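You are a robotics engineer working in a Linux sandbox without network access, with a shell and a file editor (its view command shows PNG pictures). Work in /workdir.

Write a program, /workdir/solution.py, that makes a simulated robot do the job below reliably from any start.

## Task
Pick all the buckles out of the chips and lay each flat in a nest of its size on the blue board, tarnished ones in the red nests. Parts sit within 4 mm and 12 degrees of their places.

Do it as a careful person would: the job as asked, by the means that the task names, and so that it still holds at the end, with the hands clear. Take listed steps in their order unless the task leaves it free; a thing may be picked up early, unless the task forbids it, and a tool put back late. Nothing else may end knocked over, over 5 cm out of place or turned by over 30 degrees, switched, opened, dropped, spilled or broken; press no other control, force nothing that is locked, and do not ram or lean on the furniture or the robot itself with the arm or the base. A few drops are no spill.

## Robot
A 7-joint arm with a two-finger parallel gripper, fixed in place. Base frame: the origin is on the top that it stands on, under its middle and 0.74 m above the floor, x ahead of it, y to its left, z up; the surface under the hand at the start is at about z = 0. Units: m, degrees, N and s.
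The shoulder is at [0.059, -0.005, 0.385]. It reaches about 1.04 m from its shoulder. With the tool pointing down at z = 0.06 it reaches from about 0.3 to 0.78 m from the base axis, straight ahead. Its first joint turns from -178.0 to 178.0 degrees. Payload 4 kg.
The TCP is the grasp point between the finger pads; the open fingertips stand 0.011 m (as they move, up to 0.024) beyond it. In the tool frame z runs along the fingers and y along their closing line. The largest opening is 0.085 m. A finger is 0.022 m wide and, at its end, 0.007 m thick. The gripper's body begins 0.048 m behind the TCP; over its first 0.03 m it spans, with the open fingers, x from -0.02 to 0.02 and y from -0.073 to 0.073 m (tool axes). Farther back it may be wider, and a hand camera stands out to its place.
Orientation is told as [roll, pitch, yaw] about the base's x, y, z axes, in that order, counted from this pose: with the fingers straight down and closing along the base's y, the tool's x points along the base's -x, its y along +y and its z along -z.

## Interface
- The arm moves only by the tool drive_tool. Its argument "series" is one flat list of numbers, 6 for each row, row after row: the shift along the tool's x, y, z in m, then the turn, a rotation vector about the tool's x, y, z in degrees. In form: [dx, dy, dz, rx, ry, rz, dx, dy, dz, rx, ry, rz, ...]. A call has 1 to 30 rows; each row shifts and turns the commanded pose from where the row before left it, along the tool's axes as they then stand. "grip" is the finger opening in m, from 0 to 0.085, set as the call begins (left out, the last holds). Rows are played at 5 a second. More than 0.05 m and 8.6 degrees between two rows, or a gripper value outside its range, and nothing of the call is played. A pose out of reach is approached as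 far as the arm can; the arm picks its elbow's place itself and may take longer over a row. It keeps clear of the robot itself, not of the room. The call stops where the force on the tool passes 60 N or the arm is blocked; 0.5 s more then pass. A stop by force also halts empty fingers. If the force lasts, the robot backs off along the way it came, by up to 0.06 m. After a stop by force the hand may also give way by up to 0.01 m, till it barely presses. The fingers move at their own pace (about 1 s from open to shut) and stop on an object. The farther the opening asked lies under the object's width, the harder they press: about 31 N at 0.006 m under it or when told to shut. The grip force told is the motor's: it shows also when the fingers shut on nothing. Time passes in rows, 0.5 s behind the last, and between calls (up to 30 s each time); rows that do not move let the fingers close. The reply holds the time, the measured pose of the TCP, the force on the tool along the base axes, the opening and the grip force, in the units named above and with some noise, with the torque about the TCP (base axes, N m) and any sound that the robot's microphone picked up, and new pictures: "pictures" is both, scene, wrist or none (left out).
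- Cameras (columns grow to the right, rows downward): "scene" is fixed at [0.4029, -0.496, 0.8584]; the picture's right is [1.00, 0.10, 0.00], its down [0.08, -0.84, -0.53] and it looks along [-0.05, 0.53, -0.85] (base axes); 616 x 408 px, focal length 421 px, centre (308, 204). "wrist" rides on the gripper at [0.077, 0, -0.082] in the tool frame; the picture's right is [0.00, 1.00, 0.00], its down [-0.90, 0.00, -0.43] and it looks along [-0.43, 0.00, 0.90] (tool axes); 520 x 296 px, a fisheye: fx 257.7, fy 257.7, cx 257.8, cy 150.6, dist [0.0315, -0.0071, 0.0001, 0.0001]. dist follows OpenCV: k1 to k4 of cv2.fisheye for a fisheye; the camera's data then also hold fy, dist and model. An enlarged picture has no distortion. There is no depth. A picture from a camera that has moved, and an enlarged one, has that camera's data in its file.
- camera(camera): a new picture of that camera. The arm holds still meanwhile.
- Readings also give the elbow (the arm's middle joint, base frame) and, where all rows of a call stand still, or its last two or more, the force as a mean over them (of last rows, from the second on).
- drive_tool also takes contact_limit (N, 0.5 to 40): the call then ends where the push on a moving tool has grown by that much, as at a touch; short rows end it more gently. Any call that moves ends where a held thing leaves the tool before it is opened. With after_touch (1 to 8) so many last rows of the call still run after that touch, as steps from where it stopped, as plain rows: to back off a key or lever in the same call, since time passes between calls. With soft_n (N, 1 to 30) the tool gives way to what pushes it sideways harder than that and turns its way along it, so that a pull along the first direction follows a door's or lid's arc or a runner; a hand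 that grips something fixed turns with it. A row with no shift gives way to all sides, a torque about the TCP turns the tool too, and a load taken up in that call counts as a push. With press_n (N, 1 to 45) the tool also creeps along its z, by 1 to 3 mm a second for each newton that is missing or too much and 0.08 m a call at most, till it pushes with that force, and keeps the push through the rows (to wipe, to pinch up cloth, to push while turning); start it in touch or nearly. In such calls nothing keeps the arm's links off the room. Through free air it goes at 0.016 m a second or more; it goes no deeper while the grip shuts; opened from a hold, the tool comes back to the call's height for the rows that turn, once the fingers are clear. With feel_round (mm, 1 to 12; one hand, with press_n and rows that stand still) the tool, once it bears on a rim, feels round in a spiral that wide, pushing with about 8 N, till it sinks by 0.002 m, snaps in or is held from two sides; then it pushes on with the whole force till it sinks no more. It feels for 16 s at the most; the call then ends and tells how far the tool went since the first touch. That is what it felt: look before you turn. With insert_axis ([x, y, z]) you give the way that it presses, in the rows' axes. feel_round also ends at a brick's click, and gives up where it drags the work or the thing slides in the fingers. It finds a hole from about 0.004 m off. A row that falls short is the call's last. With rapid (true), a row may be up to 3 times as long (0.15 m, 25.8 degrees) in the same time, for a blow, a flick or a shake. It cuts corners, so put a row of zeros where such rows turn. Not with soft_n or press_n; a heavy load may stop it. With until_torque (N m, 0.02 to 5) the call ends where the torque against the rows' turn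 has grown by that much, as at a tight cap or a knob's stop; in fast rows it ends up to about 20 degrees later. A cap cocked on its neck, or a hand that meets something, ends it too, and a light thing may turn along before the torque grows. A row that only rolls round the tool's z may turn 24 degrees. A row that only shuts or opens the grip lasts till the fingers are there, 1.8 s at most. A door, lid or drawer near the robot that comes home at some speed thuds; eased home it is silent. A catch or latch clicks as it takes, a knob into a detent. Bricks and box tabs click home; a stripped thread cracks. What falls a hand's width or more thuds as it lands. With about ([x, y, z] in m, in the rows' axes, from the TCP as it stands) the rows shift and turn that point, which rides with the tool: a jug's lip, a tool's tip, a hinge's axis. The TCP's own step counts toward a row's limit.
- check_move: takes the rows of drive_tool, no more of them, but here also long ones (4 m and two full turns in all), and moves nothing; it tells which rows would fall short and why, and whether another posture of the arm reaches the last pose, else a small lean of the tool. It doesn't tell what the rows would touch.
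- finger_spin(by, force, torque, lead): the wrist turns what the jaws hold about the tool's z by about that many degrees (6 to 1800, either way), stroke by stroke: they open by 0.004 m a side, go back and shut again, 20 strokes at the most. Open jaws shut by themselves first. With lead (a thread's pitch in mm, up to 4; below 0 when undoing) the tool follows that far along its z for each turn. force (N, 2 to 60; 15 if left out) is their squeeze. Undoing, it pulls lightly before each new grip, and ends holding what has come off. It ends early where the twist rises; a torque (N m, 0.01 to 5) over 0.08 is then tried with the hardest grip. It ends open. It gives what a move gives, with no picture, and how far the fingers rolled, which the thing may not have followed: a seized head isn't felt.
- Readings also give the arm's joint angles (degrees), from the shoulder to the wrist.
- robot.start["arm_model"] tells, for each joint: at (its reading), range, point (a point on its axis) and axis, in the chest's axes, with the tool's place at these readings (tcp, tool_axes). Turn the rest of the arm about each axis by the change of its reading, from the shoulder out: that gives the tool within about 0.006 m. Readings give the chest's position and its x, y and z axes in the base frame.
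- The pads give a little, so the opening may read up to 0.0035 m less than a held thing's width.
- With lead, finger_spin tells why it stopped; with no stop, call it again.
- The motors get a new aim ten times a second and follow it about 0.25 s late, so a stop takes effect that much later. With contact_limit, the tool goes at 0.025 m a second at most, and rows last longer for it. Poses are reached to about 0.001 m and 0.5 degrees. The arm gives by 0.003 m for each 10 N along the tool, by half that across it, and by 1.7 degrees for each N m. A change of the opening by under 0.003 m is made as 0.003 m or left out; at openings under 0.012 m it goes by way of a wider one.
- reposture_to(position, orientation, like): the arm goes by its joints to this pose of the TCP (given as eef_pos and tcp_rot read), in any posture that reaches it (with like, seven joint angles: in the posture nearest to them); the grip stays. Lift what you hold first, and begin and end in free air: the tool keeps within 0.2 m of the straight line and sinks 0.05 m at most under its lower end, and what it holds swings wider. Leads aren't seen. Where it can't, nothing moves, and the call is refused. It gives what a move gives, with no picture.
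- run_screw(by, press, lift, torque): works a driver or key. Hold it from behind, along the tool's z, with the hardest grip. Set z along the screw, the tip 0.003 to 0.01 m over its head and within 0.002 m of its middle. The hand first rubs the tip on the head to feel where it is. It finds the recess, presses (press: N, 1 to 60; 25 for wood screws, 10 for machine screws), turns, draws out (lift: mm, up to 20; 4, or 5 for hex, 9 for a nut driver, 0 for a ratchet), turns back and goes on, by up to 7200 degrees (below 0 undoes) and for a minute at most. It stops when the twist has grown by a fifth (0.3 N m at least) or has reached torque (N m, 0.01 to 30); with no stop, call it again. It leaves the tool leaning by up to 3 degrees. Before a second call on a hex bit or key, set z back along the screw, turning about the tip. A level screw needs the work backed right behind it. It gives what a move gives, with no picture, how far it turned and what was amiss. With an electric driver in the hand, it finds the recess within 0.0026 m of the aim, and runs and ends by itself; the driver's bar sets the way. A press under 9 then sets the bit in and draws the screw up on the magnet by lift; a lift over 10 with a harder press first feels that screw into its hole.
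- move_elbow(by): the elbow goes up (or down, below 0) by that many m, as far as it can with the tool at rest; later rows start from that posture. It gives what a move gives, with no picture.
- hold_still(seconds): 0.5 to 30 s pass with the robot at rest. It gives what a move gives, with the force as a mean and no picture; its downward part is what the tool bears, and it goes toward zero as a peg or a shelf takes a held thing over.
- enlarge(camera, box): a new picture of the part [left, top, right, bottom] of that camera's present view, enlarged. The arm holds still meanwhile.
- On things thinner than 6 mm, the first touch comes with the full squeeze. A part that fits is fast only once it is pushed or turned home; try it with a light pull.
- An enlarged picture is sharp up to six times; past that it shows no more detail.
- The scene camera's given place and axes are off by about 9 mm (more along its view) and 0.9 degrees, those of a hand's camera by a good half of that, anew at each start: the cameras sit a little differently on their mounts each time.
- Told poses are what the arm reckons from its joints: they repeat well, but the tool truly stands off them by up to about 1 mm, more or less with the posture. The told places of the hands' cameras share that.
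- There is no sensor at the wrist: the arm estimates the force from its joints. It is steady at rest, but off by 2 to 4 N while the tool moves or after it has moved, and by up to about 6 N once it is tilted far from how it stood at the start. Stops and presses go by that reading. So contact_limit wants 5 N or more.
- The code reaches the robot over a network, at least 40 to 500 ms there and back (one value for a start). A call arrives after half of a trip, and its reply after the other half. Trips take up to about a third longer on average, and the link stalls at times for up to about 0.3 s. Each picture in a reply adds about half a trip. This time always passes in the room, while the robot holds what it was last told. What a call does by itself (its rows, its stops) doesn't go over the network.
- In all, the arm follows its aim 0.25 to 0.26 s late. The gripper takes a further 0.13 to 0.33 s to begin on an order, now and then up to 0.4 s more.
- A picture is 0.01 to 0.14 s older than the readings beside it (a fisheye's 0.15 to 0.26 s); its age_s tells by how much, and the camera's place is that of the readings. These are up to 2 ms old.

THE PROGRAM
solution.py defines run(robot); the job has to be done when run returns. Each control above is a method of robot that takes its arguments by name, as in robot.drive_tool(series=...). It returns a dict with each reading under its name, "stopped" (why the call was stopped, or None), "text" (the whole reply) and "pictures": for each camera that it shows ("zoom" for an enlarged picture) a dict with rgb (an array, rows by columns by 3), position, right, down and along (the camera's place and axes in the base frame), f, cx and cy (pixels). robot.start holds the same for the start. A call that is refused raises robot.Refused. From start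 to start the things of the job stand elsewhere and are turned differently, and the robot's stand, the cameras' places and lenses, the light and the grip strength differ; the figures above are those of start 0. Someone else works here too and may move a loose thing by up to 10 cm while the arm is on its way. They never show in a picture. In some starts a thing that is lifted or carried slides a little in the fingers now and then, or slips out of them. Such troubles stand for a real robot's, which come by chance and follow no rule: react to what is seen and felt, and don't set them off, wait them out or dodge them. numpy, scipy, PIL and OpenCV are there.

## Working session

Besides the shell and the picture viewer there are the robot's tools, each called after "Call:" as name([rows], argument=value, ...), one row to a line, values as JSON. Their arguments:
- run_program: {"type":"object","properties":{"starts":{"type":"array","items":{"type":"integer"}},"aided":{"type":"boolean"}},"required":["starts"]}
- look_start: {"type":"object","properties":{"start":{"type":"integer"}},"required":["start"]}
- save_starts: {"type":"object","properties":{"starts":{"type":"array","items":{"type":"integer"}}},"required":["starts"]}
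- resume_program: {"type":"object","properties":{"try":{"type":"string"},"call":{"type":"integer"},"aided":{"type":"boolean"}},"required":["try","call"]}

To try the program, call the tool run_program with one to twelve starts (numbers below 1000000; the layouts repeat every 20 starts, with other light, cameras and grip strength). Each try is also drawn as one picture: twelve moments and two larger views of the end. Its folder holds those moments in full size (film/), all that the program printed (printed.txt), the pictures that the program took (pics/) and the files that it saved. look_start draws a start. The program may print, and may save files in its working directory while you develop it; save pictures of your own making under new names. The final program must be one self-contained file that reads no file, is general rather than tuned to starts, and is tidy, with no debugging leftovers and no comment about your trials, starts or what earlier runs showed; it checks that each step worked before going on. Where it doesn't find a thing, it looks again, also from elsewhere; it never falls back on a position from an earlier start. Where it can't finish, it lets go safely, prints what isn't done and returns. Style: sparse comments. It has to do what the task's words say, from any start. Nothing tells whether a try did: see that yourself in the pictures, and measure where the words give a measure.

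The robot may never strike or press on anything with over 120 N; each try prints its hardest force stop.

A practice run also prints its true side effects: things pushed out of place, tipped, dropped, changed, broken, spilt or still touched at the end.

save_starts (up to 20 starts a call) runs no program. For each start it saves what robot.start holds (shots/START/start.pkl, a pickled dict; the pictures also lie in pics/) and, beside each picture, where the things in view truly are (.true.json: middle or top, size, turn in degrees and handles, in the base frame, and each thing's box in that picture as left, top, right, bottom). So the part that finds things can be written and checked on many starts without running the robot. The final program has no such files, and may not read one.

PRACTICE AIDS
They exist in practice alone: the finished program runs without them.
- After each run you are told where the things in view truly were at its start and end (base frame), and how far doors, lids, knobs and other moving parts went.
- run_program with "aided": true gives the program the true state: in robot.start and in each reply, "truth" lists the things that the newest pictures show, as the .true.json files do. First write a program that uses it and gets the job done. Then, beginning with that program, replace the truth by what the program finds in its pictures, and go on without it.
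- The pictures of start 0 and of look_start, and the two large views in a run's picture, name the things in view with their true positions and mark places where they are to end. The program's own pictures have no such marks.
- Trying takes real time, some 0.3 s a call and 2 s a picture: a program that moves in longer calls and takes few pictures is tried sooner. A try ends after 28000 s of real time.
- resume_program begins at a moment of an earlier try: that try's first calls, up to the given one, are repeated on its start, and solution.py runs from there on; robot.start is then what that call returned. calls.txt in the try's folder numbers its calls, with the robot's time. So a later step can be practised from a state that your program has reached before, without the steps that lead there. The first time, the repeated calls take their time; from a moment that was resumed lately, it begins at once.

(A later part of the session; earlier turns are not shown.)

```bash
cd /workdir && cat src/f_arm.py src/g_grip.py
```

```text
# ---------------------------------------------------------------- moving and looking

class Setback(Exception):
    """A step did not work; the job can go on from a new look."""


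class Arm:
    def __init__(self, robot, room):
        self.robot, self.room = robot, room
        self.reply = robot.start
        self.mount, self.gains = np.zeros(6), np.ones(3)
        self.held, self.held_width = None, 0.0
        self.way_back = []
        self.random = np.random.default_rng(0)
        self.wound = 180 + self.reply['joint angles'][6]
        self.track_winding()

    @property
    def pose(self):
        R = Rotation.from_euler('xyz', self.reply['tcp_rot'], degrees=True).as_matrix()
        return Pose(self.reply['eef_pos'], R @ DOWN)

    @property
    def tip(self):
        return self.pose((0, 0, fingertip(self.opening)))

    @property
    def opening(self):
        return float(np.clip(self.reply['width'], 0, WIDE_OPEN))

    @property
    def lost(self):
        return self.held is not None and self.opening < self.held_width - 3.5 * MM

    def track_winding(self, path=()):
        for pose in [*path, self.pose]:
            self.wound += wrap(winding(pose) - self.wound)

    def follow(self, path, rest=0, grip=None, **options):
        """Drives through the poses; returns why it stopped short, if it did."""
        if grip is not None:
            options['grip'] = float(np.clip(grip, 0, WIDE_OPEN))
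        if path:
            path = between(self.pose, path[0], 0.045, 8.6)[:-1] + path
        rows = rows_along(self.pose, path) + [[0.0] * 6] * rest
        for i in range(0, len(rows), 30):
            try:
                self.reply = self.robot.drive_tool(series=sum(rows[i:i + 30], []), **options)
            except self.robot.Refused as refusal:
                raise Setback(refusal)
            options.pop('grip', None)
            done = path[i:i + 30]
            stopped = self.reply['stopped'] or ('the buckle has slipped out' if self.lost else None)
            if stopped and done:
                misses = [np.linalg.norm(p.p - self.pose.p) + 0.1 * np.linalg.norm(p.R - self.pose.R) for p in done]
                done = done[:int(np.argmin(misses))]
            self.track_winding(done)
            note('    at', self.pose.p.round(4), self.reply['tcp_rot'], 'h', round(self.wound), 'q', np.round(self.reply['joint angles']).astype(int), 'F', self.reply['force'], 'w', self.reply['width'], self.reply['grip_force'], 'e', ((self.pose.p - [self.pose, *done][-1].p) / MM).round(1), (stopped or '')[:140], '' if stopped or not done or np.linalg.norm(self.pose.p - done[-1].p) < 0.002 else ('SHORT', [(k, str(v)[:150]) for k, v in self.reply.items() if k not in robot_keys(self)]))  # DEV
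            if stopped:
                return stopped
        return None

    def move(self, goal, step=0.03, **options):
        return self.follow(between(self.pose, goal, step, 6), **options)

    def move_through(self, stops, step=0.012, **options):
        return self.follow([p for a, b in zip([self.pose, *stops], stops) for p in between(a, b, step, 6)], **options)

    def back_out(self):
        """Leaves a narrow place by the way noted for it."""
        if self.way_back:
            self.insist(self.move_through(self.way_back))
            self.way_back = []

    def settle(self, goal, step=0.01, tolerance=0.4 * MM, **options):
        for _ in range(3):
            miss = self.pose.inverse() @ goal
            if np.linalg.norm(miss.p) < tolerance and np.linalg.norm(turn_vector(miss.R)) < 0.006:
                break
            stopped = self.move(goal, step, rest=1, **options)
            if stopped:
                return stopped
        return None

    def skim(self, first, last, slack):
        """Pushes as low as the first pose toward the last, and higher each time that it is stopped short."""
        back = unit((first.p - last.p) * (1, 1, 0))
        for _ in range(3):
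            if self.settle(first, MM, 0.35 * MM, contact_limit=6):
                self.move(self.pose.shifted(0.5 * MM * UP), rest=1)
                first = self.pose
            level, height = last.at_height(first.p[2]), self.pose.p[2]
            stopped = self.move_through([level.shifted(0.004 * back), level.shifted(-MM * UP)], 0.002, rest=1, contact_limit=7)
            left, place = max((self.pose.p - last.p) @ back, 0), self.pose
            note('    stroke', round((height - last.p[2]) / MM, 1), 'to', round((place.p[2] - last.p[2]) / MM, 1), 'left', round(left / MM, 1), 'F', round(self.reply['force'] @ back, 1), 'stop' * bool(stopped))  # DEV
            self.move(place.shifted((0.003 + left * (not stopped)) * back + 1.5 * MM * UP), 0.004, rest=1)
            if left < slack:
                return
            first = Pose(place.p + 0.004 * back, last.R).at_height(max(height + 0.5 * MM, last.p[2]))

    def grip(self, opening):
        return self.follow([], rest=2, grip=opening)

    def can_follow(self, path):
        """Asks the controller; long paths are thinned to the rows that it takes."""
        keep = np.unique(np.linspace(0, len(path) - 1, min(len(path), 30)).round().astype(int))
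        try:
            reply = self.robot.check_move(series=sum(rows_along(self.pose, [path[i] for i in keep]), []))
        except self.robot.Refused:
            return False
        if reply.get('would fall short'): note('    check:', str(reply['would fall short'])[:160])  # DEV
        return not reply.get('would fall short')

    def routes(self, goal, end, opening):
        """Free ways to the goal that end with this winding: straight, or through stops that grow from both ends."""
        load = self.held.pose(self.held.shape.rim[::4]) if self.held else np.zeros((0, 3))
        first, last = (self.pose, self.wound), (goal, end)
        margins = [(pose.p, self.room.clearance(pose, opening, load) - MM) for pose in (self.pose, goal)]

        def free(pose):
            margin = min(0.012, *(gap + 0.1 * np.linalg.norm(pose.p - place) for place, gap in margins))
            return within_reach(pose) and self.room.clearance(pose, opening, load) > margin

        def linked(a, b):
            poses = way_between(a, b, 0.018, 4)[:-1]
            return all(map(free, poses[2::4] + poses[::4] + poses[1::2]))

        def reaching(tree, stop):
            near = tree[:1] + sorted(tree[1:], key=lambda branch: effort(branch[-1], stop))[:2]
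            return next((branch for branch in near if linked(branch[-1], stop)), None)

        if linked(first, last):
            yield way_between(first, last)
        heads, tails = [[first]], [[last]]
        for spread in (0.02, 0.04, 0.06, 0.09, 0.12):
            for stop in filter(lambda stop: free(stop[0]), stops_between(first, last, 40, spread, self.random)):
                head, tail = reaching(heads, stop), reaching(tails, stop)
                if head and tail:
                    stops = [*head, stop, *tail[::-1]]
                    yield [pose for a, b in zip(stops, stops[1:]) for pose in way_between(a, b)]
                elif head or tail:
                    (heads if head else tails).append([*(head or tail), stop])

    def route(self, goal, then=(), opening=None):
        """A way to the goal from which the arm can go on through the further poses, or None."""
        onward = [p for a, b in zip([goal, *then], then) for p in between(a, b, 0.03, 8)]
        ends = [end for end in winding(goal) + np.array([-360, 0, 360]) if -25 < end < 400]
        for end in sorted(ends, key=lambda end: abs(end - self.wound) + 8 * max(0, 25 - end) + 5 * max(0, end - 365)):
            for path in itertools.islice(self.routes(goal, end, self.opening if opening is None else opening), 2):
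                if self.can_follow(path + onward):
                    return path
        return None

    def drive(self, path, rest, grip):
        """Follows a route in stages and lifts the elbow where it sags, so that the forearm keeps off the card."""
        sheet = self.room.sheet
        while path:
            close = sheet.gap(np.array([wrist_of(pose) for pose in path[:12]])) < 0.1 if sheet else [False]
            count = max(3, np.argmax(close)) if any(close) else 12
            stopped = self.follow(path[:count], rest * (count >= len(path)), grip)
            if stopped:
                return stopped
            path, grip = path[count:], None
            sag = (SHOULDER + high_elbow(self.pose))[2] - self.reply['elbow'][2]
            leeway = self.room.gap(np.array([self.reply['elbow']]))[0]
            if sag > (0.02 if any(close) else np.clip(0.4 * leeway, 0.04, 0.18)):
                with contextlib.suppress(self.robot.Refused):
                    self.reply = self.robot.move_elbow(by=float(min(sag, 0.3)))
                note('    elbow', round(sag, 3), 'to', round((SHOULDER + high_elbow(self.pose))[2] - self.reply['elbow'][2], 3), np.round(self.reply['joint angles']).astype(int), self.reply['t'], self.reply['stopped'])  # DEV
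        return None

    def travel(self, goal, then=(), grip=None):
        """Goes to the goal if there is a way."""
        path = self.route(goal, then, grip)
        if path:
            self.insist(self.drive(path, 1, grip))
        return bool(path)

    def reach(self, options):
        """Of pairs of a journey and its purpose, makes the first journey that has a way, if need be from the plain posture."""
        tried = []
        for journey, purpose in options:
            if self.travel(*journey):
                return purpose
            tried.append((journey, purpose))
        if tried:
            self.straighten()
        return next((purpose for journey, purpose in tried if self.travel(*journey)), None)

    @property
    def flipped(self):
        joints = self.reply['joint angles']
        return joints[1] < 0 or abs(joints[2]) > 110 or abs(joints[4]) > 90

    def straighten(self):
        """Takes the plain posture again, high over the tray."""
        joints = self.reply['joint angles']  # DEV
        place, heading = self.room.tray.pose((0, -0.03, 0.27)), lean_and_heading(self.pose.R)[1]
        if any(self.travel(Pose(place, aimed(heading + turn_by))) for turn_by in (0, 90, -90)):
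            side = float(bearing(place - SHOULDER))
            with contextlib.suppress(self.robot.Refused):
                self.reply = self.robot.reposture_to(position=place.tolist(), orientation=[0, 0, wrap(side + 180)],
                                                     like=[side, 20, 0, 110, 0, 50, 0])
                self.wound = 180
            self.track_winding()
        note('STRAIGHTEN', np.round(joints), np.round(self.reply['joint angles']), self.reply['stopped'])  # DEV

    @staticmethod
    def insist(stopped):
        if stopped:
            raise Setback(stopped)

    def view_by(self, control, name, **arguments):
        """A wrist picture, taken once the arm has come to rest."""
        self.reply = self.robot.hold_still(seconds=0.5)
        reply = control(camera='wrist', **arguments)
        self.shot = reply  # DEV
        return View(reply['pictures'][name], self.pose, self.opening, self.mount, self.gains)

    def wide_view(self):
        return self.view_by(self.robot.camera, 'wrist')

    def close_view(self, point, radius):
        """An enlarged wrist picture of a ball round the point."""
        lens = View(self.robot.start['pictures']['wrist'])
        camera = self.pose @ CAMERA
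        half = int(np.clip(lens.f * np.arctan(radius / np.linalg.norm(point - camera.p)), 44, lens.size[1] // 2))
        x, y = np.clip(lens.project(point, camera), half, lens.size - half).astype(int).tolist()
        return self.view_by(self.robot.enlarge, 'zoom', box=[x - half, y - half, x + half, y + half])

    def viewpoints(self, point, distance, heading=None, slant=0.0):
        """Tool poses that show the point above the fingers; slant is the wished angle from straight down."""
        heading = lean_and_heading(self.pose.R)[1] if heading is None else heading
        sight = CAMERA.R @ about('x', 10)[:, 2]
        options = sorted((abs(change) + 3 * abs(extra) + 200 * (scale - 1), change, extra, scale)
                         for change in range(-180, 180, 15) for extra in (0, -10, 10, 20, 30, 45, 60, -20, -30)
                         for scale in (1, 1.25, 1.6))
        for _, change, extra, scale in options:
            R = aimed(heading + change, 15.5 - slant - extra)
            tool = Pose(point - R @ (CAMERA.p + sight * distance * scale), R)
            if (within_reach(tool) and 10 < winding(tool) and self.room.clearance(tool, WIDE_OPEN) > 0.015
                    and not hidden(tool(CAMERA.p), point + 0.02 * np.r_[np.eye(3)[:2], -np.eye(3)[:2]], [BASE_PLATE]).any()):
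                yield tool

    def face(self, point, distance, heading=None, slant=0.0):
        for tool in itertools.islice(self.viewpoints(point, distance, heading, slant), 0, 40, 4):
            path = self.route(tool, opening=WIDE_OPEN)
            if path and not self.drive(path, 1, WIDE_OPEN):
                return
        raise Setback('no place to look from')

    def look_at(self, point, distance, radius, heading=None, slant=0.0):
        self.face(point, distance, heading, slant)
        return self.close_view(point, radius)


# ---------------------------------------------------------------- grips

PLAY = 0.006
SQUEEZE = 0.007
FAR_WALL = 0.0332
SHORTFALLS = np.array([0, 5, 8, 11, 14, 23, 26, 29, 36, 40, 44]) * MM


class Grip:
    """Where the hand stands in a buckle's frame.

    The fingers close across the heading; their deepest point lies along it from the middle, and sink lower."""

    def __init__(self, size, heading, lean, along, sink):
        rim, R = SHAPES[size].rim, aimed(heading, lean)
        self.size, self.heading, self.lean, self.along, self.sink = size, heading, lean, along, sink
        across = rim @ R[:, 1]
        self.width = np.ptp(across) + 0.25 * MM
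        tip = fingertip(self.width)
        deepest = about('z', heading) @ (along, 0, -sink) + R[:, 1] * (across.max() + across.min()) / 2
        self.tool = Pose(deepest - R @ (-PAD * np.clip(lean / 25, -1, 1), 0, tip), R)
        local = self.tool.local(rim)
        depth = np.minimum(PAD - abs(local[:, 0]), tip - local[:, 2])
        sides = [across > across.max() - 0.2 * MM, across < across.min() + 0.2 * MM]
        self.bite = min(depth[side].max() for side in sides)
        self.span = min((depth[side] > 0.2 * MM).sum() for side in sides) * 0.9 * SHAPES[size].scale

    @property
    def weakness(self):
        return (max(0, 3.5 - self.bite / MM) + 0.25 * max(0, 8 - self.span / MM)
                + (abs(self.along) / SIZES[self.size][1] * 3) ** 2)

    def __repr__(self):  # DEV
        return f'<grip h {self.heading:.0f} lean {self.lean:.0f} along {self.along / MM:.1f} sink {self.sink / MM:.1f} bite {self.bite / MM:.1f} span {self.span / MM:.1f}>'  # DEV


def ways_out(room, tool, openings):
    """Poses through which the hand gets from just above the board into free air, the farthest first."""
    beyond = BASE_PLATE[1, :2] - tool.p[:2]
    for back in (UP, -tool.R[:, 2], unit(-tool.R[:, 2] * (1, 1, 0)), np.eye(3)[beyond.argmin()]):
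        for reach in (0.04, 0.025):
            way = [tool.shifted(reach * back + 0.01 * UP), tool.shifted(reach * back), tool.shifted(reach / 3 * back)]
            if all(room.admits(pose, *openings) for pose in way):
                return way[:2]
    return None


class Placement:
    """How a hand that holds a buckle so brings it to a nest, or short of it where the base plate is in the way."""

    def __init__(self, room, nest, hold, width, short=0.0):
        self.nest, self.short, self.way = nest, short, None
        seated = room.board.pose @ nest.seat @ Pose((0, short, 0)) @ hold.inverse()
        openings = (width, width + PLAY)
        tips = seated(np.vstack([Hand.at(opening).tips for opening in openings]))
        self.clear = max(WALL_TOP - tips[:, 2].min(), WALL_TOP - REST) + 1.2 * MM
        self.drop = max(room.rise(tips), (WALL_TOP - REST) * (short > 0), 0) + 0.4 * MM
        near, release = seated.shifted(self.clear * UP), seated.shifted(self.drop * UP)
        if room.admits(near, width) and room.admits(release, *openings):
            out = ways_out(room, near, openings)
            if out:
                self.way = [*out, near, release]
                tightest = min(room.body_gap(tool, width + PLAY) for tool in self.way)
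                self.cost = (self.drop / 0.003 + (short > 0) * 5 + (short > 0.032) * 1 + short / 0.008
                             + max(0, 0.006 - tightest) / MM)


def best_placement_in(room, nest, hold, width):
    """The cheapest placement, or None. Only small buckles are laid short: they bridge the walls."""
    options = []
    for short in SHORTFALLS if nest.size == 'small' else [0]:
        placement = Placement(room, nest, hold, width, short)
        options += [placement] * bool(placement.way)
        if options and (len(options) == 3 or options[0].cost < 7):
            break
    return min(options, key=lambda option: option.cost, default=None)


def diagonals(size):
    rim = SHAPES[size].upper[:, :2]
    spans = rim[:, None] - rim[None]
    longest = spans.reshape(-1, 2)[np.linalg.norm(spans, axis=2).argmax()]
    return [sign * bearing(longest) + side for sign in (1, -1) for side in (90, -90)]


def table_grips(size):
    """The grips that can be taken of a buckle on the table, the firmest first."""
    half, sink = SIZES[size][1] / 2, SIZES[size][2] / 2
    grips = [Grip(size, heading, lean, along * half, sink) for heading in (90, 270, 0, 180)
             for lean in (0, 35, 40, 44, 47, 50, 54, 58, 62) for along in np.arange(-0.375, 0.55, 0.125)]
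    grips += [Grip(size, heading + off, lean, 0, sink) for heading in diagonals(size) for off in (-4, 0, 4)
              for lean in range(39, 64, 4)]
    return sorted((grip for grip in grips if grip.bite > 1.1 * MM), key=lambda grip: grip.weakness)


def nest_grips(room, nest):
    """The table grips with which a buckle gets to the nest, the best first, with their costs."""
    if nest.grips is None:
        options = []
        for grip in table_grips(nest.size):
            if len(options) > 5 and grip.weakness > min(cost for cost, _ in options) + 1:
                break
            placement = best_placement_in(room, nest, grip.tool.inverse(), grip.width)
            if placement:
                options.append((grip.weakness + placement.cost + max(0, grip.lean - 50) / 10, grip))
        nest.grips = sorted(options, key=lambda option: option[0])[:12]
        note('grips for', nest.kind, (nest.place[:2] / MM).round(), [(round(c, 1), g) for c, g in nest.grips[:1]])  # DEV
    return nest.grips


def pick_grips(room, buckle, views, others):
    """The grips for a buckle wherever it lies, the best first, each with the tool's pose."""
    frame, size, options = buckle.frame, buckle.size, []
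    unseen = 0.25 * room.tray.holds(frame.p)
    wished = 45 * (buckle.laden and not unseen)  # a leaning grip can tip a lodged chip out
    for heading in (90, 270, 0, 180):
        down = -frame.R[2] @ about('z', heading)
        upright = np.degrees(np.arctan2(-down[0], -down[2]))
        for extra, along, sink in itertools.product((0, 15, 30, 45), np.arange(-0.75, 0.8, 0.125), (-1.5, 0, 1, 2.5)):
            grip = Grip(size, heading, upright + extra, along * SIZES[size][1] / 2, SIZES[size][2] / 2 + sink * MM)
            tool = frame @ grip.tool
            if grip.bite < 1.1 * MM or not within_reach(tool):
                continue
            hand = Hand.at(grip.width + PLAY)
            soles = tool(hand.soles)
            rise = room.rise(tool(hand.tips))
            if rise > 1.2 * MM:
                continue
            seen = colour_map(views, 'chip', np.c_[soles[:, :2], np.maximum(soles[:, 2], 0.012)][None])[0][0]
            chips = ((unseen + seen) * np.maximum(CHIP_TOP - soles[:, 2], 0)).mean() / MM
            crowded = sum(box_gap(other.pose.local(soles), np.outer((-0.5, 0.5), SIZES[other.size]) - [[0, 0, 0.01], [0, 0, 0]]).min() < MM
                          for other in others if apart(other.pose.p, frame.p) < 0.08)
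            cost = (grip.weakness + 0.7 * chips + 4 * crowded + abs(extra - wished) / (20 - wished / 3) + 4 * abs(tool.R[2, 1])
                    + 1.5 * (heading % 180 == 0) + 0.3 * (heading == 270) + 0.3 * abs(along) + 2 * (sink < 0))
            options.append((cost, grip, tool.shifted(max(rise - 0.3 * MM, 0) * UP)))
    ranked = sorted(options, key=lambda option: option[0])
    return list(itertools.islice(((grip, tool) for _, grip, tool in ranked if room.admits(tool, grip.width + PLAY)), 90))


def approach(tool):
    """The direction nearest to straight up that runs along the pads."""
    return unit(UP - tool.R[:, 1] * tool.R[2, 1])


def flat_lean(hold):
    """The lean of the hand at which a buckle held so lies level."""
    return np.degrees(np.arctan2(hold.R[0, 2], -hold.R[2, 2]))


def stroke_for(lying, size):
    """Where a push on a buckle that lies so in a nest's frame meets it and ends, and which way it faces."""
    (width, half, _), yaw = SIZES[size] / 2, np.radians(lying.yaw)
    middle = lying.p[0] - np.clip(0.6 * (lying.p[0] - half * yaw), -1.5 * MM, 1.5 * MM)
    lying = Pose((middle, *lying.p[1:]), lying.R)
    if abs(lying.yaw) > 9 and lying.p[1] < 0.01:  # its front corner is caught beside the nest
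        side = -np.sign(yaw)
        corner = lying((0.78 * side * width, 0.88 * half, 0))
        return corner, corner - (0.006 * side, MM, 0), -45 * side
    tail, front = lying((0, half, 0)), lying((0, -0.8 * half, 0))
    contact = tail + (np.clip(half * yaw + 0.5 * front[0], -0.005, 0.005), 0, 0)
    if tail[1] > FAR_WALL + 1.5 * MM:
        depth = max(tail[1] - 0.016, FAR_WALL - 0.5 * MM)
    else:
        depth = tail[1] - 0.0085 if lying.p[1] > 0.0125 else half - 2.5 * MM
    return contact, np.array([contact[0] + np.clip(0.5 * (front[0] - tail[0]), -0.003, 0.003), depth, 0]), 0


def shove_ways(room, start, end, facing):
    """Poses that bring the shut fingertips' leading edge from the start to the end, as near that facing as can be."""
    ways = []
    for skew, lean in itertools.product(range(-60, 61, 3), (45, 50, 55, 58, 61, 63, 65, 66, 67, 68)):
        R = aimed(room.board.pose.yaw + 90 + skew, lean)
        lead = R @ (0.003 - PAD, 0.0045 * np.clip((skew - facing) / 6, -1, 1), fingertip(0))
        lead[2] = R[2] @ (-PAD, 0, fingertip(0))
        first, last = Pose(start - lead, R), Pose(end - lead, R)
        if room.admits(last, 0) and room.admits(first, 0):
            tightest = min(room.body_gap(pose, 0) for pose in (first, last))
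            ways.append((abs(skew - facing) + abs(lean - 60) / 3 + 4 * max(0, 6 - tightest / MM), len(ways), first, last))
    for _, _, first, last in sorted(ways):
        above = first.shifted((OVER_WALL + 0.002 - start[2]) * UP)
        out = ways_out(room, above, (0,))
        if out:
            yield [*out, above, first, last]


def resting(short):
    """How a buckle lies that is so far short of its seat: seated, tipped in, or across the walls."""
    shorts = np.array([2.4, 2.5, 12, 18.5, 19.5, 26, 44]) * MM
    lift, tilt = np.interp(short, shorts, (0, 3.7, 4.2, 5.6, 6, 6, 5)), np.interp(short, shorts, (0, 12, 14, 18, 4, 0, -5))
    return Pose((0, short, lift * MM), about('x', tilt))
```

```bash
cd /workdir && sed -n 1,340p src/h_job.py
```

```text
# ---------------------------------------------------------------- the job

KINDS = ('large', 'medium', 'small', 'tarnished')
STATIONS = [(x, y) for y in (-0.23, -0.27) for x in (0.40, 0.47, 0.33, 0.54)]
MOST_TRIES, MOST_SHOVES, MOST_PICKUPS, MOST_STEPS = 16, 12, 8, 300
HIGHEST_DROP = 0.011


class Job:
    def __init__(self, robot):
        self.room = Room()
        self.arm = Arm(robot, self.room)
        self.loose, self.strays, self.pickups = [], [], []
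        self.steps = 0

    @property
    def seated(self):
        return [nest.buckle for nest in self.room.board.nests if nest.buckle]

    def open_nests(self, kind=None):
        return [nest for nest in self.room.board.nests if not nest.buckle and kind in (None, nest.kind)]

    def free_nests(self, kind):
        """The open nests that no loose buckle lies on."""
        board = self.room.board
        return [nest for nest in self.open_nests(kind) if not any(
            (np.abs(board.pose.local(b.pose(b.shape.rim))[:, :2] - nest.place[:2]) < nest.half - MM).all(1).any()
            for b in self.loose)]

    def on_table(self, buckle):
        return self.room.ground(buckle.pose.p[None])[0] == 0

    def has_to_wait(self, buckle):
        """Whether no nest is free for a buckle that is in nobody's way."""
        return not self.free_nests(buckle.kind) and self.room.board.height(buckle.pose.p[None])[0] == 0

    # -------- finding things

    def find_kit(self):
        arm, room = self.arm, self.room
        scene = View(arm.robot.start['pictures']['scene'])
        room.tray = Tray.find([scene])
        arm.insist(arm.move(arm.pose.at_height(max(0.34, arm.pose.p[2]))))
        places = [room.tray.pose((0, -0.02, 0.32))] if room.tray else []
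        views = []
        for place in places + [about('z', angle) @ (0.45, 0, 0.34) for angle in (0, 30, -30, -60)]:
            for heading in (240, 180, 130):
                if arm.travel(Pose(place, aimed(bearing(place - SHOULDER) + heading)), grip=WIDE_OPEN):
                    views.append(arm.wide_view())
            room.tray, room.board = Tray.find(views), Board.find(views + [scene])
            if room.tray and room.board:
                room.sheet = Sheet(room.board)
                arm.gains = room.tray.gains(views)
                if self.calibrate():
                    room.tray.align(views, (0.005, 0.002))
                    return
            room.board = None
        raise Setback('the tray and the board were not found')

    def calibrate(self):
        arm, board = self.arm, self.room.board
        views = [arm.look_at(board.pose((*place, SEAT)), 0.24, 0.105, board.pose.yaw + heading, slant)
                 for heading, place, slant in ((180, (0.06, 0.0), 15), (270, (0.0, 0.05), 0),
                                               (90, (-0.03, 0.05), 0), (0, (0.07, 0.05), 15))]
        if not board.calibrate(views, arm.mount):
            return False
        self.room.sheet = Sheet(board)
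        views = []
        for x in (0.0, 0.25):
            arm.face(board.pose((x, 0.17, 0.03)), 0.42, board.pose.yaw + 90, 30)
            views.append(arm.wide_view())
        self.room.sheet.align(views)
        note('sheet', board.pose.local(self.room.sheet.foot.p).round(3), round(wrap(self.room.sheet.foot.yaw - board.pose.yaw), 1))  # DEV
        return True

    def scan(self, centre, heading=None, slant=0.0, least=0.25):
        """Looks round the centre and adds the buckles there to the loose ones; tells whether any was new."""
        room, centre = self.room, np.array([*centre[:2], 0.0])
        centre[2] = 0.017 if room.ground(centre[None])[0] else 0.003
        try:
            view = self.arm.look_at(centre, 0.34, 0.1, heading, slant)
        except Setback:
            return False
        seated = self.seated

        def is_new(buckle):
            place = buckle.pose.p
            needed = least if room.tray.holds(place) else 0.42 + 0.16 * any(apart(b.pose.p, place) < 0.04 for b in seated)
            return (buckle.score > needed and room.sheet.gap(np.linspace(place, view.pose.p)).min() > 0.004
                    and not any(b.size == buckle.size and apart(b.pose.p, place) < 0.008 for b in self.loose + seated)
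                    and not any(buckle.is_view_of(b, view.pose.p) for b in seated))

        sizes = sorted({nest.size for nest in self.open_nests()})
        found = list(filter(is_new, search(view, centre, 0.085, sizes, places=14)))
        for buckle in found:
            buckle.clean = self.steps == 0
        self.loose = distinct(self.loose + found)
        self.watch(view, centre, 0.1)
        return any(buckle in self.loose for buckle in found)

    def watch(self, view, centre, half):
        """Notes and returns what lies about on the table or board."""
        things = [thing for thing in strays(view, self.room, centre, half, self.loose + self.seated)
                  if self.room.sheet.gap(thing.pose.p[None])[0] > 0.025]
        self.strays = [old for old in self.strays if all(apart(old.pose.p, new.pose.p) > 0.015 for new in things)] + things
        if things: note('  STRAYS', things); keep(self, 'stray', Buckle('small', things[0].pose), view)  # DEV
        return things

    def scan_round(self, point):
        """Looks for a buckle that has left this place."""
        for shift in ((0, 0), (1, 1), (1, -1), (-1, 1), (-1, -1)):
            if self.scan(point[:2] + 0.075 * np.array(shift)):
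                return

    def survey_tray(self, turn_by=0, slant=0.0, least=0.25):
        tray = self.room.tray.pose
        for x, y in ((-1, 1), (0, 1), (1, 1), (1, -1), (0, -1), (-1, -1)):
            self.scan(tray((0.112 * x, 0.064 * y, 0)), tray.yaw - 90 + turn_by, slant, least)
        note('survey', len(self.loose), *[f'\n   {b}' for b in self.loose])  # DEV

    def survey_table(self):
        """Looks over the board and the table round it and the tray."""
        room = self.room
        places = [room.board.pose((x, y, 0)) for x in np.arange(-0.24, 0.7, 0.16) for y in (0.08, -0.08, -0.24)]
        for place in sorted(places, key=lambda place: apart(place, room.board.pose((0.15, -0.05, 0)))):
            if len(self.loose) < len(self.open_nests()) and not room.tray.holds(place, 0.04) and np.hypot(*place[:2]) > 0.15:
                self.scan(place)

    def rake(self, offset):
        """Draws the shut fingers through the chips, which brings buried buckles up."""
        arm, tray = self.arm, self.room.tray.pose
        for y in np.arange(-0.09, 0.1, 0.045) + offset:
            first, last = (Pose(tray((x, y, fingertip(0) + 0.008)), aimed(tray.yaw - 90)) for x in (-0.13, 0.13))
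            if arm.travel(first.shifted(0.03 * UP), [first, last], grip=0):
                arm.move(first, 0.004, contact_limit=10)
                arm.move(last, 0.005, contact_limit=15)
                arm.insist(arm.move(arm.pose.shifted(0.035 * UP)))

    def look_for_buckles(self, round_number):
        if round_number >= 3:
            self.rake(0.011 * (-1) ** round_number)
        self.survey_tray(-70 * (round_number % 3), 15 * (round_number % 3), 0.2 if round_number else 0.25)
        if round_number in (1, 3):
            self.survey_table()

    def inspect(self, expected):
        """The buckle as close looks find it, with the pictures."""
        arm, size, views, candidates = self.arm, expected.size, [], [expected]

        def likelihood(candidate):
            turned = expected.clean and candidate.pose.R[:, 1] @ expected.pose.R[:, 1] < 0
            return candidate.score + 0.12 * (candidate in guessed) - 0.15 * turned

        looks = [(0, 0), (50, 20), (-100, 20)]
        for turn_by, slant in looks[expected.tries // 3 % 2:][:2]:
            heading = lean_and_heading(arm.pose.R)[1] + turn_by
            views.append(arm.look_at(expected.pose.p, 0.15, 0.75 * SIZES[size][1] + 0.012, heading, slant))
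            keep(self, 'inspect', expected, views[-1])  # DEV
            guessed, candidates = expected.by_guesses(views), [buckle.refit(views) for buckle in candidates]
            if max(map(likelihood, guessed + candidates)) < 0.75:
                found = search(views[-1], expected.pose.p, 0.018, [size], [size], places=3, choices=3)
                candidates += [expected.at(buckle.pose).refit(views) for buckle in found]
            buckle = max(guessed + candidates, key=likelihood)
            note('  seen', buckle, 'guessed' * (buckle in guessed), round(max(b.score for b in candidates), 2), truth(self, buckle.pose.p))  # DEV
            if buckle.score > 0.6:
                break
        return buckle, views

    def check_side(self, buckle, views):
        """The buckle with the side up that its arch shows in slanted looks."""
        heading, lead = lean_and_heading(self.arm.pose.R)[1], 0
        heading += wrap(2 * (buckle.frame.yaw - heading)) / 2
        for turn_by in (0, 90, 180, 270):
            views.append(self.arm.look_at(buckle.pose.p, 0.15, 0.75 * SIZES[buckle.size][1] + 0.02, heading + turn_by, 40))
            keep(self, 'side', buckle, views[-1])  # DEV
            up, down = (max(buckle.at(pose.shifted(z * UP)).refit(views[-1:]).score for z in (-MM, 0, MM))
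                        for pose in (buckle.frame, buckle.frame @ FLIPPED))
            lead += up - down
            note('  side', 'up', round(up, 2), 'down', round(down, 2))  # DEV
            if abs(lead) > 0.1 and max(up, down) > 0.66:
                break
        return buckle.at(buckle.frame if lead > 0 else buckle.frame @ FLIPPED).refit(views)

    def examine(self, buckle, views):
        """A buckle on the table, with the side that is up and whether it is clear of chips."""
        buckle, length = self.check_side(buckle, views), SIZES[buckle.size][1]
        things = self.watch(views[-1], buckle.pose.p, 0.75 * length + 0.03)
        buckle.clean = (buckle.frame.tilt < 6 and not buckle.laden
                        and all(apart(thing.pose.p, buckle.pose.p) > 0.65 * length + 0.015 for thing in things))
        note('  examined', buckle, 'things', len(things), 'clean', buckle.clean)  # DEV
        if buckle.clean:
            level = Pose((*buckle.pose.p[:2], SIZES[buckle.size][2] / 2), about('z', buckle.frame.yaw))
            buckle.pose = level if buckle.face_up else level @ FLIPPED
        return buckle

    # -------- moving one buckle

    def handle(self, expected):
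        """Brings a buckle one step on; wherever it ends up it is among the loose ones until it is seen seated."""
        room, board = self.room, self.room.board
        expected.tries += 1
        buckle, views = self.inspect(expected)
        missing = buckle.score < (0.2 if room.tray.holds(buckle.pose.p) else 0.35)
        if missing and expected.guesses and expected.misses < 2:
            expected.misses += 1
            return
        self.loose.remove(expected)
        if missing:
            if expected.score > 0.35 or expected.guesses:
                self.scan_round(expected.pose.p)
            return
        if any(buckle.is_view_of(other, views[-1].pose.p) for other in self.seated):
            return
        self.loose.append(buckle)
        for nest in self.open_nests(buckle.kind):
            if apart(board.pose(nest.place), buckle.pose.p) > 0.048:
                continue
            lying = (board.seen_in(views[-1], buckle.pose.p) @ nest.seat).inverse() @ buckle.pose
            note('  by nest', (nest.place[:2] / MM).round(), (lying.p / MM).round(1), round(lying.yaw, 1), round(lying.tilt, 1), truth(self, buckle.pose.p, nest))  # DEV
            if (abs(lying.p) < np.array([2.8, 2.8, 2.3]) * MM).all() and lying.tilt < 6 and abs(lying.yaw) < 8:
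                if not buckle.clean:
                    self.loose[-1] = buckle = self.check_side(buckle, views)
                if buckle.face_up:
                    nest.buckle, buckle.clean = buckle, True
                    self.loose.remove(buckle)
                    return
            elif buckle.shoves < MOST_SHOVES and self.shove(buckle, nest, lying):
                return
        if self.on_table(buckle):
            self.loose[-1] = buckle = self.examine(buckle, views)
        if self.has_to_wait(buckle):
            return
        nest = self.pick(buckle, views)
        if not (self.arm.held.clean and buckle.face_up and self.place(nest)):
            self.set_down()

    def target(self, kind):
        """The free nest of that kind that is easiest to reach and has been tried least."""
        nests = [nest for nest in self.free_nests(kind) if nest_grips(self.room, nest)]
        return min(nests, key=lambda nest: (nest.tries // 3, nest.grips[0][0]), default=None)

    def grip_options(self, buckle, views):
        """Grips with their tool poses and the nest that they are meant for, the best first."""
        if self.on_table(buckle) and buckle.clean:
            nest = self.target(buckle.kind)
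            if not buckle.face_up:
                grips = [Grip(buckle.size, heading, 62, 0, SIZES[buckle.size][2] / 2) for heading in (90, 270)]
                yield from ((None, grip, buckle.frame @ grip.tool) for grip in grips)
            elif nest:
                grips = [grip for cost, grip in nest.grips if cost < nest.grips[0][0] + 2]
                skip = nest.tries // 2 % len(grips)
                yield from ((nest, grip, buckle.pose @ grip.tool) for grip in grips[skip:] + grips[:skip])
        others = [other for other in self.loose if other is not buckle]
        options = pick_grips(self.room, buckle, views, others)
        skip = 4 * (buckle.misses % 4)
        yield from ((None, grip, tool) for grip, tool in (options[skip:] + options[:skip])[::3])

    def pick(self, buckle, views):
        """Lifts the buckle; returns the nest that the grip was chosen for, if any."""
        arm, room = self.arm, self.room
        options = ((nest, grip, tool, tool.shifted(0.035 * approach(tool))) for nest, grip, tool in self.grip_options(buckle, views))
        choice = arm.reach(itertools.islice((
            ((hover, [tool], grip.width + 0.03), (nest, grip, tool, hover)) for nest, grip, tool, hover in options
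            if room.admits(tool, grip.width, grip.width + PLAY) and room.admits(hover, grip.width + PLAY)), 15))
        if not choice:
            self.drag(buckle)
            raise Setback('no grip in reach')
        nest, grip, tool, hover = choice
        note('  grip', grip, 'for', nest and (nest.place[:2] / MM).round())  # DEV
        view = arm.close_view(buckle.pose.p, 0.75 * SIZES[buckle.size][1] + 0.008)
        again = buckle.refit([view], shift=0.002, depth=0.0005, tilt=0.03)
        note('  again', again)  # DEV
        if again.score < 0.35 * buckle.score:
            raise Setback('the buckle has moved')
        shift = (again.pose.p - buckle.pose.p) * (1, 1, 0)
        tool, lying = tool.shifted(shift), buckle.pose.shifted(shift)
        in_tray, up = room.tray.holds(lying.p), approach(tool)
        arm.way_back = [hover]
        arm.follow([], rest=1, grip=grip.width + PLAY)
        arm.insist(arm.settle(tool.shifted((0.02 if in_tray else 0.012) * up), contact_limit=15))
        arm.move(tool, 0.003, rest=2, contact_limit=16)
        for _ in range(2 * in_tray):
            if (arm.pose.p - tool.p) @ up > max(1.5 * MM, grip.bite - 2 * MM):
                note('  sweep', round((arm.pose.p - tool.p) @ up / MM, 1))  # DEV
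                self.sweep_aside(tool, grip)
                buckle.clean = False
        arm.grip(grip.width - SQUEEZE)
        note('  closed', round(arm.opening / MM, 1), 'of', round(grip.width / MM, 1), 'high', round((arm.pose.p - tool.p) @ approach(tool) / MM, 1))  # DEV
        if abs(arm.opening - grip.width) > 1.6 * MM:
            arm.grip(max(grip.width, arm.opening) + PLAY)
            buckle.misses += 1
            raise Setback('the fingers missed')
        hold, buckle.shoves, buckle.guesses = arm.pose.inverse() @ lying, 0, []
        self.loose.remove(buckle)
        arm.held, arm.held_width = buckle.at(Pose(hold.p * (1, 0, 1), hold.R)), arm.opening
        sunken = in_tray and (buckle.misses or tool(Hand.at(grip.width).soles)[:, 2].min() < CHIP_TOP - 0.5 * MM)
        arm.held.clean = buckle.clean and not sunken and not buckle.laden
        arm.back_out()
        if buckle.laden or in_tray:
            if not arm.held.clean:
                self.shed()
            self.check_hold(0.15)
        return nest

    def sweep_aside(self, tool, grip):
        """Opens the shut fingers just above a sunken buckle, which sweeps the chips from its sides, and goes down again."""
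        arm, room, up = self.arm, self.room, approach(tool)
        over = tool.shifted((grip.sink + SIZES[grip.size][2] / 2 + fingertip(0) - fingertip(grip.width) + MM) * up)
        wide = [width for width in grip.width + np.array([0.011, 0.016, 0.022])
                if room.admits(over, width) and room.rise(over(Hand.at(width).tips)) < 0]
        arm.insist(arm.move(tool.shifted(0.03 * up), 0.012))
        arm.grip(0)
        arm.move(over, 0.003, rest=1, contact_limit=8)
        note('    over', round((arm.pose.p - over.p) @ up / MM, 1), np.round(np.array(wide) / MM))  # DEV
        arm.grip(max(wide, default=grip.width + PLAY))
        arm.grip(grip.width + PLAY)
        arm.move(tool, 0.003, rest=2, contact_limit=16)

    def drag(self, buckle):
        """Draws a buckle that no grip reaches toward open ground with the shut fingers."""
        arm, room, place = self.arm, self.room, buckle.pose.p
        if room.board.height(place[None])[0]:
            return
        toward = room.tray.pose.p if room.tray.holds(place) else room.board.pose((*STATIONS[0], 0))
        inward = unit((toward - place) * (1, 1, 0))
        for shift, turn_by in itertools.product((0, 0.006, 0.012), range(0, 360, 90)):
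            tool = Pose(place + shift * inward + fingertip(0) * UP, aimed(room.tray.pose.yaw + turn_by))
            hover, way = tool.shifted(0.035 * UP), [tool, tool.shifted(0.02 * inward)]
            if all(room.rise(pose(Hand.at(0).tips)) < 0 and room.admits(pose, 0) for pose in way) and arm.travel(hover, way, 0):
                note('  DRAG')  # DEV
                arm.move(tool, 0.003, contact_limit=8)
                arm.move(arm.pose.shifted(0.02 * inward), 0.004, contact_limit=12)
                arm.way_back, buckle.clean = [arm.pose.at_height(hover.p[2])], False
                buckle.pose = buckle.pose.shifted(0.01 * inward)
                return

    def shed(self):
        """Tips the held buckle over the tray and shakes it, so that chips on it fall back."""
        arm, room = self.arm, self.room
        heading, centre = lean_and_heading(arm.pose.R)[1], arm.pose(arm.held.pose.p)
```

```bash
cd /workdir && sed -n 341,660p src/h_job.py
```

```text
        inside = room.tray.pose(room.tray.pose.local(centre).clip((-0.11, -0.07, 0.05), (0.11, 0.07, 0.05)))
        leans = (-45, -30, 62) if wrap(2 * flat_lean(arm.held.pose)) > 16 else (62, 55, -45)
        for lean, turn_by in itertools.product(leans, (0, 45, -45, 90, -90, 135, -135, 180)):
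            R = aimed(heading + turn_by, lean)
            tipped = Pose(inside - R @ arm.held.pose.p, R)
            if (abs(R[2] @ arm.held.pose.R[:, 2]) < 0.8 and room.admits(tipped, arm.opening)
                    and 10 < winding(tipped) < 350 and arm.travel(tipped)):
                note('  shed', lean, round(flat_lean(arm.held.pose)))  # DEV
                arm.insist(arm.follow([tipped.shifted(s * 0.006 * R[:, 0]) for s in (1, -1, 1, -1, 0)], rest=2))
                return

    def check_hold(self, doubt):
        """Measures where the buckle sits in the fingers; a change has to gain more score than doubt."""
        arm = self.arm
        expected = arm.held.at(arm.pose @ arm.held.pose)
        view = arm.close_view(expected.pose.p + 0.012 * arm.pose.R[:, 2], 0.75 * SIZES[expected.size][1] + 0.016)
        seen = expected.refit([view], depth=0.001)
        if seen.score < 0.7:
            seen = max(seen, find_held(view, expected), key=lambda buckle: buckle.score)
        change = expected.pose.inverse() @ seen.pose  # DEV
        note('  held', seen, 'was', round(expected.judge([view]).score, 2), 'change', (change.p / MM).round(1), np.degrees(turn_vector(change.R)).round(1), truth(self, seen.pose.p))  # DEV
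        if seen.score < 0.2:
            raise Setback('no buckle shows in the fingers')
        if seen.score > max(0.3, expected.judge([view]).score + doubt):
            arm.held.pose = arm.pose.inverse() @ seen.pose
        return view

    def place(self, planned):
        """Lays the held buckle in a nest, or short of it, if the grip allows it."""
        arm, room = self.arm, self.room
        if planned:
            planned.tries += 1
            options = [best_placement_in(room, planned, arm.held.pose, arm.opening)]
        else:
            options = [Placement(room, nest, arm.held.pose, arm.opening) for nest in self.free_nests(arm.held.kind)]
            options = sorted((p for p in options if p.way and p.drop < HIGHEST_DROP), key=lambda p: p.cost)
        placement = arm.reach(((p.way[0], p.way[1:]), p) for p in options if p)
        if placement is None:
            return False
        nest, (free, far, near, _) = placement.nest, placement.way
        nest.tries += not planned
        note('  place', nest.kind, (nest.place[:2] / MM).round(), 'drop', round(placement.drop / MM, 1), 'short', placement.short)  # DEV
        rim = arm.held.pose(arm.held.shape.rim[::4])
        look = next((pose for pose in between(near, far, 0.005, 6) + [free]
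                     if not hidden(pose(CAMERA.p), pose(rim), [BASE_PLATE]).any()), free)
        arm.way_back = [far, free]
        arm.insist(arm.move_through([far, look], rest=2))
        view = self.check_hold(0)
        board = room.board.seen_in(view, room.board.pose(nest.place))
        note('  board off', ((room.board.pose.local(board(nest.place)) - nest.place) / MM).round(1))  # DEV
        placement = best_placement_in(room, nest, arm.held.pose, arm.opening)
        if placement is None or placement.drop > HIGHEST_DROP:
            arm.back_out()
            return False
        note('  final drop', round(placement.drop / MM, 1), 'short', placement.short, 'gap', round(min(room.body_gap(t, arm.opening + PLAY) for t in placement.way) / MM, 1))  # DEV
        correction = np.clip(board(nest.place) - room.board.pose(nest.place), -MM, MM)
        free, far, near, release = (pose.shifted(correction) for pose in placement.way)
        on_the_way = min(between(near, far, 0.005, 6), key=lambda pose: np.linalg.norm(pose.p - arm.pose.p))
        arm.way_back = [on_the_way, far, free]
        arm.insist(arm.move_through([on_the_way, near], 0.004, rest=1, contact_limit=10))
        arm.way_back = [near, far, free]
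        arm.settle(near, 0.004, 0.3 * MM, contact_limit=8)
        if placement.drop < placement.clear - 0.3 * MM:
            arm.move(release, 0.002, rest=2, contact_limit=8)
        note('  release off', ((arm.pose.p - release.p) / MM).round(1))  # DEV
        arm.held.expect(room.board.pose @ nest.seat, placement.short, placement.short)
        self.release(arm.held.pose)
        return True

    def release(self, pose):
        arm = self.arm
        self.loose.append(arm.held.at(pose))
        arm.held = None
        arm.grip(arm.opening + PLAY)
        arm.back_out()

    def set_down(self):
        """Lays the held buckle on the table, face up if it can be, and turned for the grip that it needs next."""
        arm, room, held = self.arm, self.room, self.arm.held
        nest = self.target(held.kind)
        next_grip = nest.grips[0][1] if nest else Grip(held.size, 90, 0, 0, SIZES[held.size][2] / 2)
        for side in (Pose(), FLIPPED):
            hold = held.pose @ side
            excess = np.clip(flat_lean(hold), -48, 62) - flat_lean(hold)
            if abs(excess) < 78:
                break
            next_grip = Grip(held.size, 90, 62, 0, SIZES[held.size][2] / 2)
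        tipped = Pose(hold.p, about('y', -excess) @ hold.R)
        options = []
        for (x, y), yaw in itertools.product(STATIONS, range(0, 360, 15)):
            lying = Pose(room.board.pose((x, y, SIZES[held.size][2] / 2)), about('z', yaw))
            tool, regrip = lying @ tipped.inverse(), lying @ next_grip.tool
            if (all(apart(other.pose.p, lying.p) > 0.07 for other in self.loose + self.strays) and within_reach(tool)
                    and room.admits(regrip, next_grip.width + 0.03)):
                span = np.linalg.norm(wrist_of(regrip) - SHOULDER)
                cost = (abs(winding(tool) - arm.wound) / 150 + abs(winding(regrip) - winding(tool)) / 150
                        + abs(span - 0.45) / 0.1 + 5 * (not 25 < winding(regrip) < 345)
                        + 5 * (apart(arm.tip, lying.p) < 0.06))
                options.append((cost, len(options), lying, tool))
        hand = Hand.at(arm.opening + PLAY)
        for _, _, lying, tool in sorted(options)[:60:3]:
            points = np.vstack([tool(hand.soles), tool(held.pose(held.shape.rim)), tool(hand.body) - 0.005 * UP])
            tool = tool.shifted((room.rise(points) + 0.5 * MM) * UP)
            hover = tool.shifted(0.035 * UP)
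            if room.admits(tool, arm.opening + PLAY) and arm.travel(hover, [tool]):
                note('  set down', 'excess', round(excess), 'flat lean', round(flat_lean(hold)))  # DEV
                arm.way_back = [hover]
                arm.insist(arm.move(tool.shifted(0.006 * UP), 0.012))
                arm.move(tool, 0.002, rest=2, contact_limit=8)
                self.release(lying @ side)
                return
        raise Setback('no place to lay it down')

    def shove(self, buckle, nest, lying):
        """Pushes a buckle that lies short of its nest toward it with the shut fingers."""
        arm, room = self.arm, self.room
        if not (lying.p[1] > 1.5 * MM and abs(lying.p[0]) < 0.008 and abs(lying.yaw) < 30 and lying.tilt < 40
                and lying.p[2] > 1.5 * MM):
            return False
        seat, (_, length, thickness) = room.board.pose @ nest.seat, SIZES[nest.size]
        contact, goal, facing = stroke_for(lying, nest.size)
        beyond = contact[1] > FAR_WALL + 1.5 * MM
        low, back = REST + thickness if beyond else OVER_WALL, unit((contact - goal) * (1, 1, 0))
        run_up = 0.005 + 0.5 * max(seat(contact)[2] - low - 0.002, 0)
        start = np.r_[seat(contact + run_up * back)[:2], low + 0.6 * MM * (not beyond)]
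        deepest, *ends = [np.r_[seat(goal + spare * MM * back)[:2], low] for spare in (0, 2, 3, 4, 5)]
        way = arm.reach(((way[0], way[1:], 0), (*way[:-1], way[-1].shifted(deepest - end)))
                        for end in ends for way in itertools.islice(shove_ways(room, start, end, facing), 0, 9, 3))
        if not way:
            return False
        free, far, above, first, last = way
        note('  shove', (contact[:2] / MM).round(1), 'to', (goal[:2] / MM).round(1), 'low', round(low / MM, 1), 'lean', np.degrees(np.linalg.norm(lean_and_heading(free.R)[0])).round(), 'skew', round(wrap(lean_and_heading(free.R)[1] - seat.yaw - 90)), 'gap', round(room.body_gap(last, 0) / MM, 1))  # DEV
        buckle.expect(seat, max(lying.p[1] - contact[1] + goal[1], 0), lying.p[1])
        buckle.shoves, buckle.tries = buckle.shoves + 1, buckle.tries - 1
        arm.way_back = [far, free]
        arm.insist(arm.move_through([far, above], rest=1))
        arm.way_back = [above, far, free]
        arm.skim(first, last, 0.0045 if beyond or facing else 0.002)
        arm.back_out()
        return True

    # -------- keeping order

    def put_back(self):
        """Lets go of whatever the fingers hold low over a free part of the tray."""
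        arm, tray = self.arm, self.room.tray.pose
        spots = [tray((x, y, CHIP_TOP)) for x in np.linspace(-0.11, 0.11, 5) for y in (-0.07, 0, 0.07)]
        spots.sort(key=lambda spot: (any(apart(spot, b.pose.p) < 0.06 for b in self.loose), apart(spot, arm.tip)))
        below = arm.held.pose(arm.held.shape.rim)[:, 2].max() if arm.held else 0
        for spot, turn_by in itertools.product(spots[:4], (0, 90, -90)):
            height = max(below, fingertip(arm.opening)) + 0.01
            if arm.travel(Pose(spot + height * UP, aimed(lean_and_heading(arm.pose.R)[1] + turn_by))):
                break
        held, arm.held = arm.held, None
        if held:
            held.clean = False
            self.loose.append(held.at((arm.pose @ held.pose).at_height(CHIP_TOP)))
        arm.grip(arm.opening + 0.02)
        arm.move(arm.pose.shifted(0.03 * UP))

    def take_up(self, thing, twist):
        """Closes on a stray thing step by step, since a hard grip shoots a chip away; tells whether it came along."""
        arm, room = self.arm, self.room
        opening, options = 0.03 if thing.is_chip else min(thing.length + 0.016, WIDE_OPEN), []
        tips = np.vstack([Hand.at(width).tips for width in np.arange(opening, 0, -0.012)])
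        for turn_by, shift in itertools.product(range(0, 360, 15), (0, -0.004, 0.004, -0.008, 0.008)):
            R = aimed(thing.pose.yaw + twist + turn_by)
            tool = Pose(thing.pose.p + shift * R[:, 0], R)
            tool = tool.shifted((room.rise(tool(tips)) + 1.2 * MM) * UP)
            if room.admits(tool, opening) and 15 < winding(tool) < 345:
                cost = abs(wrap(2 * turn_by)) / (40 if thing.is_chip else 3) + tool.p[2] / MM + (shift / 0.004) ** 2
                options.append((cost, len(options), tool, tool.shifted(0.06 * UP)))
        way = arm.reach(((hover, [tool], opening), (hover, tool)) for _, _, tool, hover in sorted(options)[:4])
        if not way:
            return False
        arm.way_back = [way[0]]
        arm.move(way[1], 0.005, rest=2, contact_limit=10)
        for step in np.arange(0.002, opening - 0.008, 0.0034)[::-1]:
            arm.grip(step)
            if arm.reply['grip_force'] > 1.5:
                break
        note('  take up', thing, 'asked', round(step / MM, 1), 'width', round(arm.opening / MM, 1), arm.reply['grip_force'], 'high', round((arm.pose.p - way[1].p)[2] / MM, 1))  # DEV
        if arm.opening > 0.025:
            self.hold_upright(thing)
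        arm.back_out()
        note('  lifted', round(arm.opening / MM, 1), arm.reply['grip_force'])  # DEV
        return arm.reply['grip_force'] > 1

    def hold_upright(self, thing):
        """Squeezes a buckle that stands on its edge; the opening tells its size and which way it stands."""
        arm = self.arm
        arm.grip(arm.opening - SQUEEZE)
        size, axis = min(itertools.product(SIZES, (0, 1)), key=lambda pair: abs(SIZES[pair[0]][pair[1]] - arm.opening))
        height = self.room.ground(thing.pose.p[None])[0] + SIZES[size][1 - axis] / 2
        arm.held = Buckle(size, Pose((0, 0, arm.pose.p[2] - height), about('y', 90) @ about('z', 90 - 90 * axis)))
        arm.held.score, arm.held_width = 0.5, arm.opening

    def clear_away(self, expected):
        """Looks closely at something that lies where nothing should, and puts it where it belongs."""
        arm, place = self.arm, expected.pose.p
        self.strays.remove(expected)
        twist = (0, 90, 0, 45)[self.pickups_at(place) % 4]
        self.pickups.append(place)
        things = self.watch(arm.look_at(place, 0.16, 0.06), place, 0.055)
        if not things:
            self.pickups = [other for other in self.pickups if apart(other, place) > 0.02]
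            return
        thing = min(things, key=lambda thing: apart(thing.pose.p, place))
        if not thing.is_chip and self.open_nests() and self.scan(thing.pose.p):
            return
        if self.take_up(thing, twist if thing.is_chip else 90):
            if arm.held:
                self.set_down()
            else:
                self.put_back()

    def pickups_at(self, place):
        return sum(apart(place, other) < 0.02 for other in self.pickups)

    def look_round(self):
        """Looks over the board and the table beside the tray for things that have dropped there."""
        board, tray = self.room.board.pose, self.room.tray.pose
        places = [board((x, 0, SEAT)) for x in (-0.06, 0.07)] + [board((x, -0.25, 0)) for x in (0.25, 0.5)]
        for place in places + [tray((0.13 * x, 0.1 * y, 0)) for x, y in ((1, -1), (1, 1), (-1, 1), (-1, -1))]:
            with contextlib.suppress(Setback):
                self.watch(self.arm.look_at(place, 0.32, 0.15), place, 0.14)

    def recover(self):
        """Gets the hand empty and into free air."""
        arm = self.arm
        place, lost = arm.tip, arm.lost
        if lost:
            arm.held = None
        arm.way_back, way = [], arm.way_back
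        if way:
            arm.move_through(way, 0.006, contact_limit=15)
        if arm.held:
            self.put_back()
        elif lost:
            self.scan_round(place)

    def attempt(self, step, *arguments):
        try:
            if self.arm.flipped:
                self.arm.straighten()
            return step(*arguments)
        except Setback as setback:
            note('SETBACK', str(setback)[:100])  # DEV
        for _ in range(3):
            try:
                return self.recover()
            except Setback as setback:
                note('SETBACK again', str(setback)[:100])  # DEV

    def work(self):
        """Deals with buckles outside the tray first, then with strays, then with the next buckle in the tray."""
        while self.steps < MOST_STEPS:
            buckles = [buckle for buckle in self.loose if buckle.tries < MOST_TRIES and not self.has_to_wait(buckle)]
            buckle = min(buckles, default=None, key=lambda b: (b.tries // 6, self.room.tray.holds(b.pose.p), b.misses,
                                                               KINDS.index(b.kind), -b.score))
            things = [thing for thing in self.strays if self.pickups_at(thing.pose.p) < MOST_PICKUPS]
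            if things and (not buckle or self.room.tray.holds(buckle.pose.p)):
                note('CLEAR', things[0])  # DEV
                self.steps += 1
                self.attempt(self.clear_away, things[0])
            elif buckle and self.open_nests():
                note('HANDLE', buckle, 'open', len(self.open_nests()))  # DEV
                self.steps += 1
                self.attempt(self.handle, buckle)
            else:
                return

    def recheck(self):
        """Looks at every seated buckle once more."""
        self.loose = [buckle for buckle in self.loose if not self.room.tray.holds(buckle.pose.p)]
        for nest in self.room.board.nests:
            buckle, nest.buckle = nest.buckle, None
            buckle.tries = 0
            self.loose.append(buckle)
            self.attempt(self.handle, buckle)
        self.work()

    def retire(self):
        arm = self.arm
        if arm.held:
            arm.held = None
            arm.grip(arm.opening + PLAY)
        heading = lean_and_heading(arm.pose.R)[1]
        if not any(arm.travel(Pose(self.room.tray.pose((0, -0.05, 0.25)), aimed(heading + turn_by)), grip=WIDE_OPEN)
                   for turn_by in (0, 90, -90)):
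            arm.move(arm.pose.shifted(0.05 * UP), contact_limit=10)

    def run(self):
        try:
            self.find_kit()
        except Setback as setback:
            print(f'Nothing was done: {setback}.')
            return
        for round_number in range(6):
            if any(self.free_nests(kind) for kind in KINDS):
                self.attempt(self.look_for_buckles, round_number)
            self.work()
            self.attempt(self.look_round)
            self.work()
            if not self.open_nests():
                self.recheck()
            if not self.open_nests():
                break
        self.attempt(self.retire)
        if self.open_nests():
            print('Not done: no buckle is seated in these nests:', ', '.join(nest.kind for nest in self.open_nests()))
        if self.strays:
            print('Not done: something may still lie beside the tray, at', *(thing.pose.p[:2].round(3) for thing in self.strays))


def run(robot):
    Job(robot).run()
```

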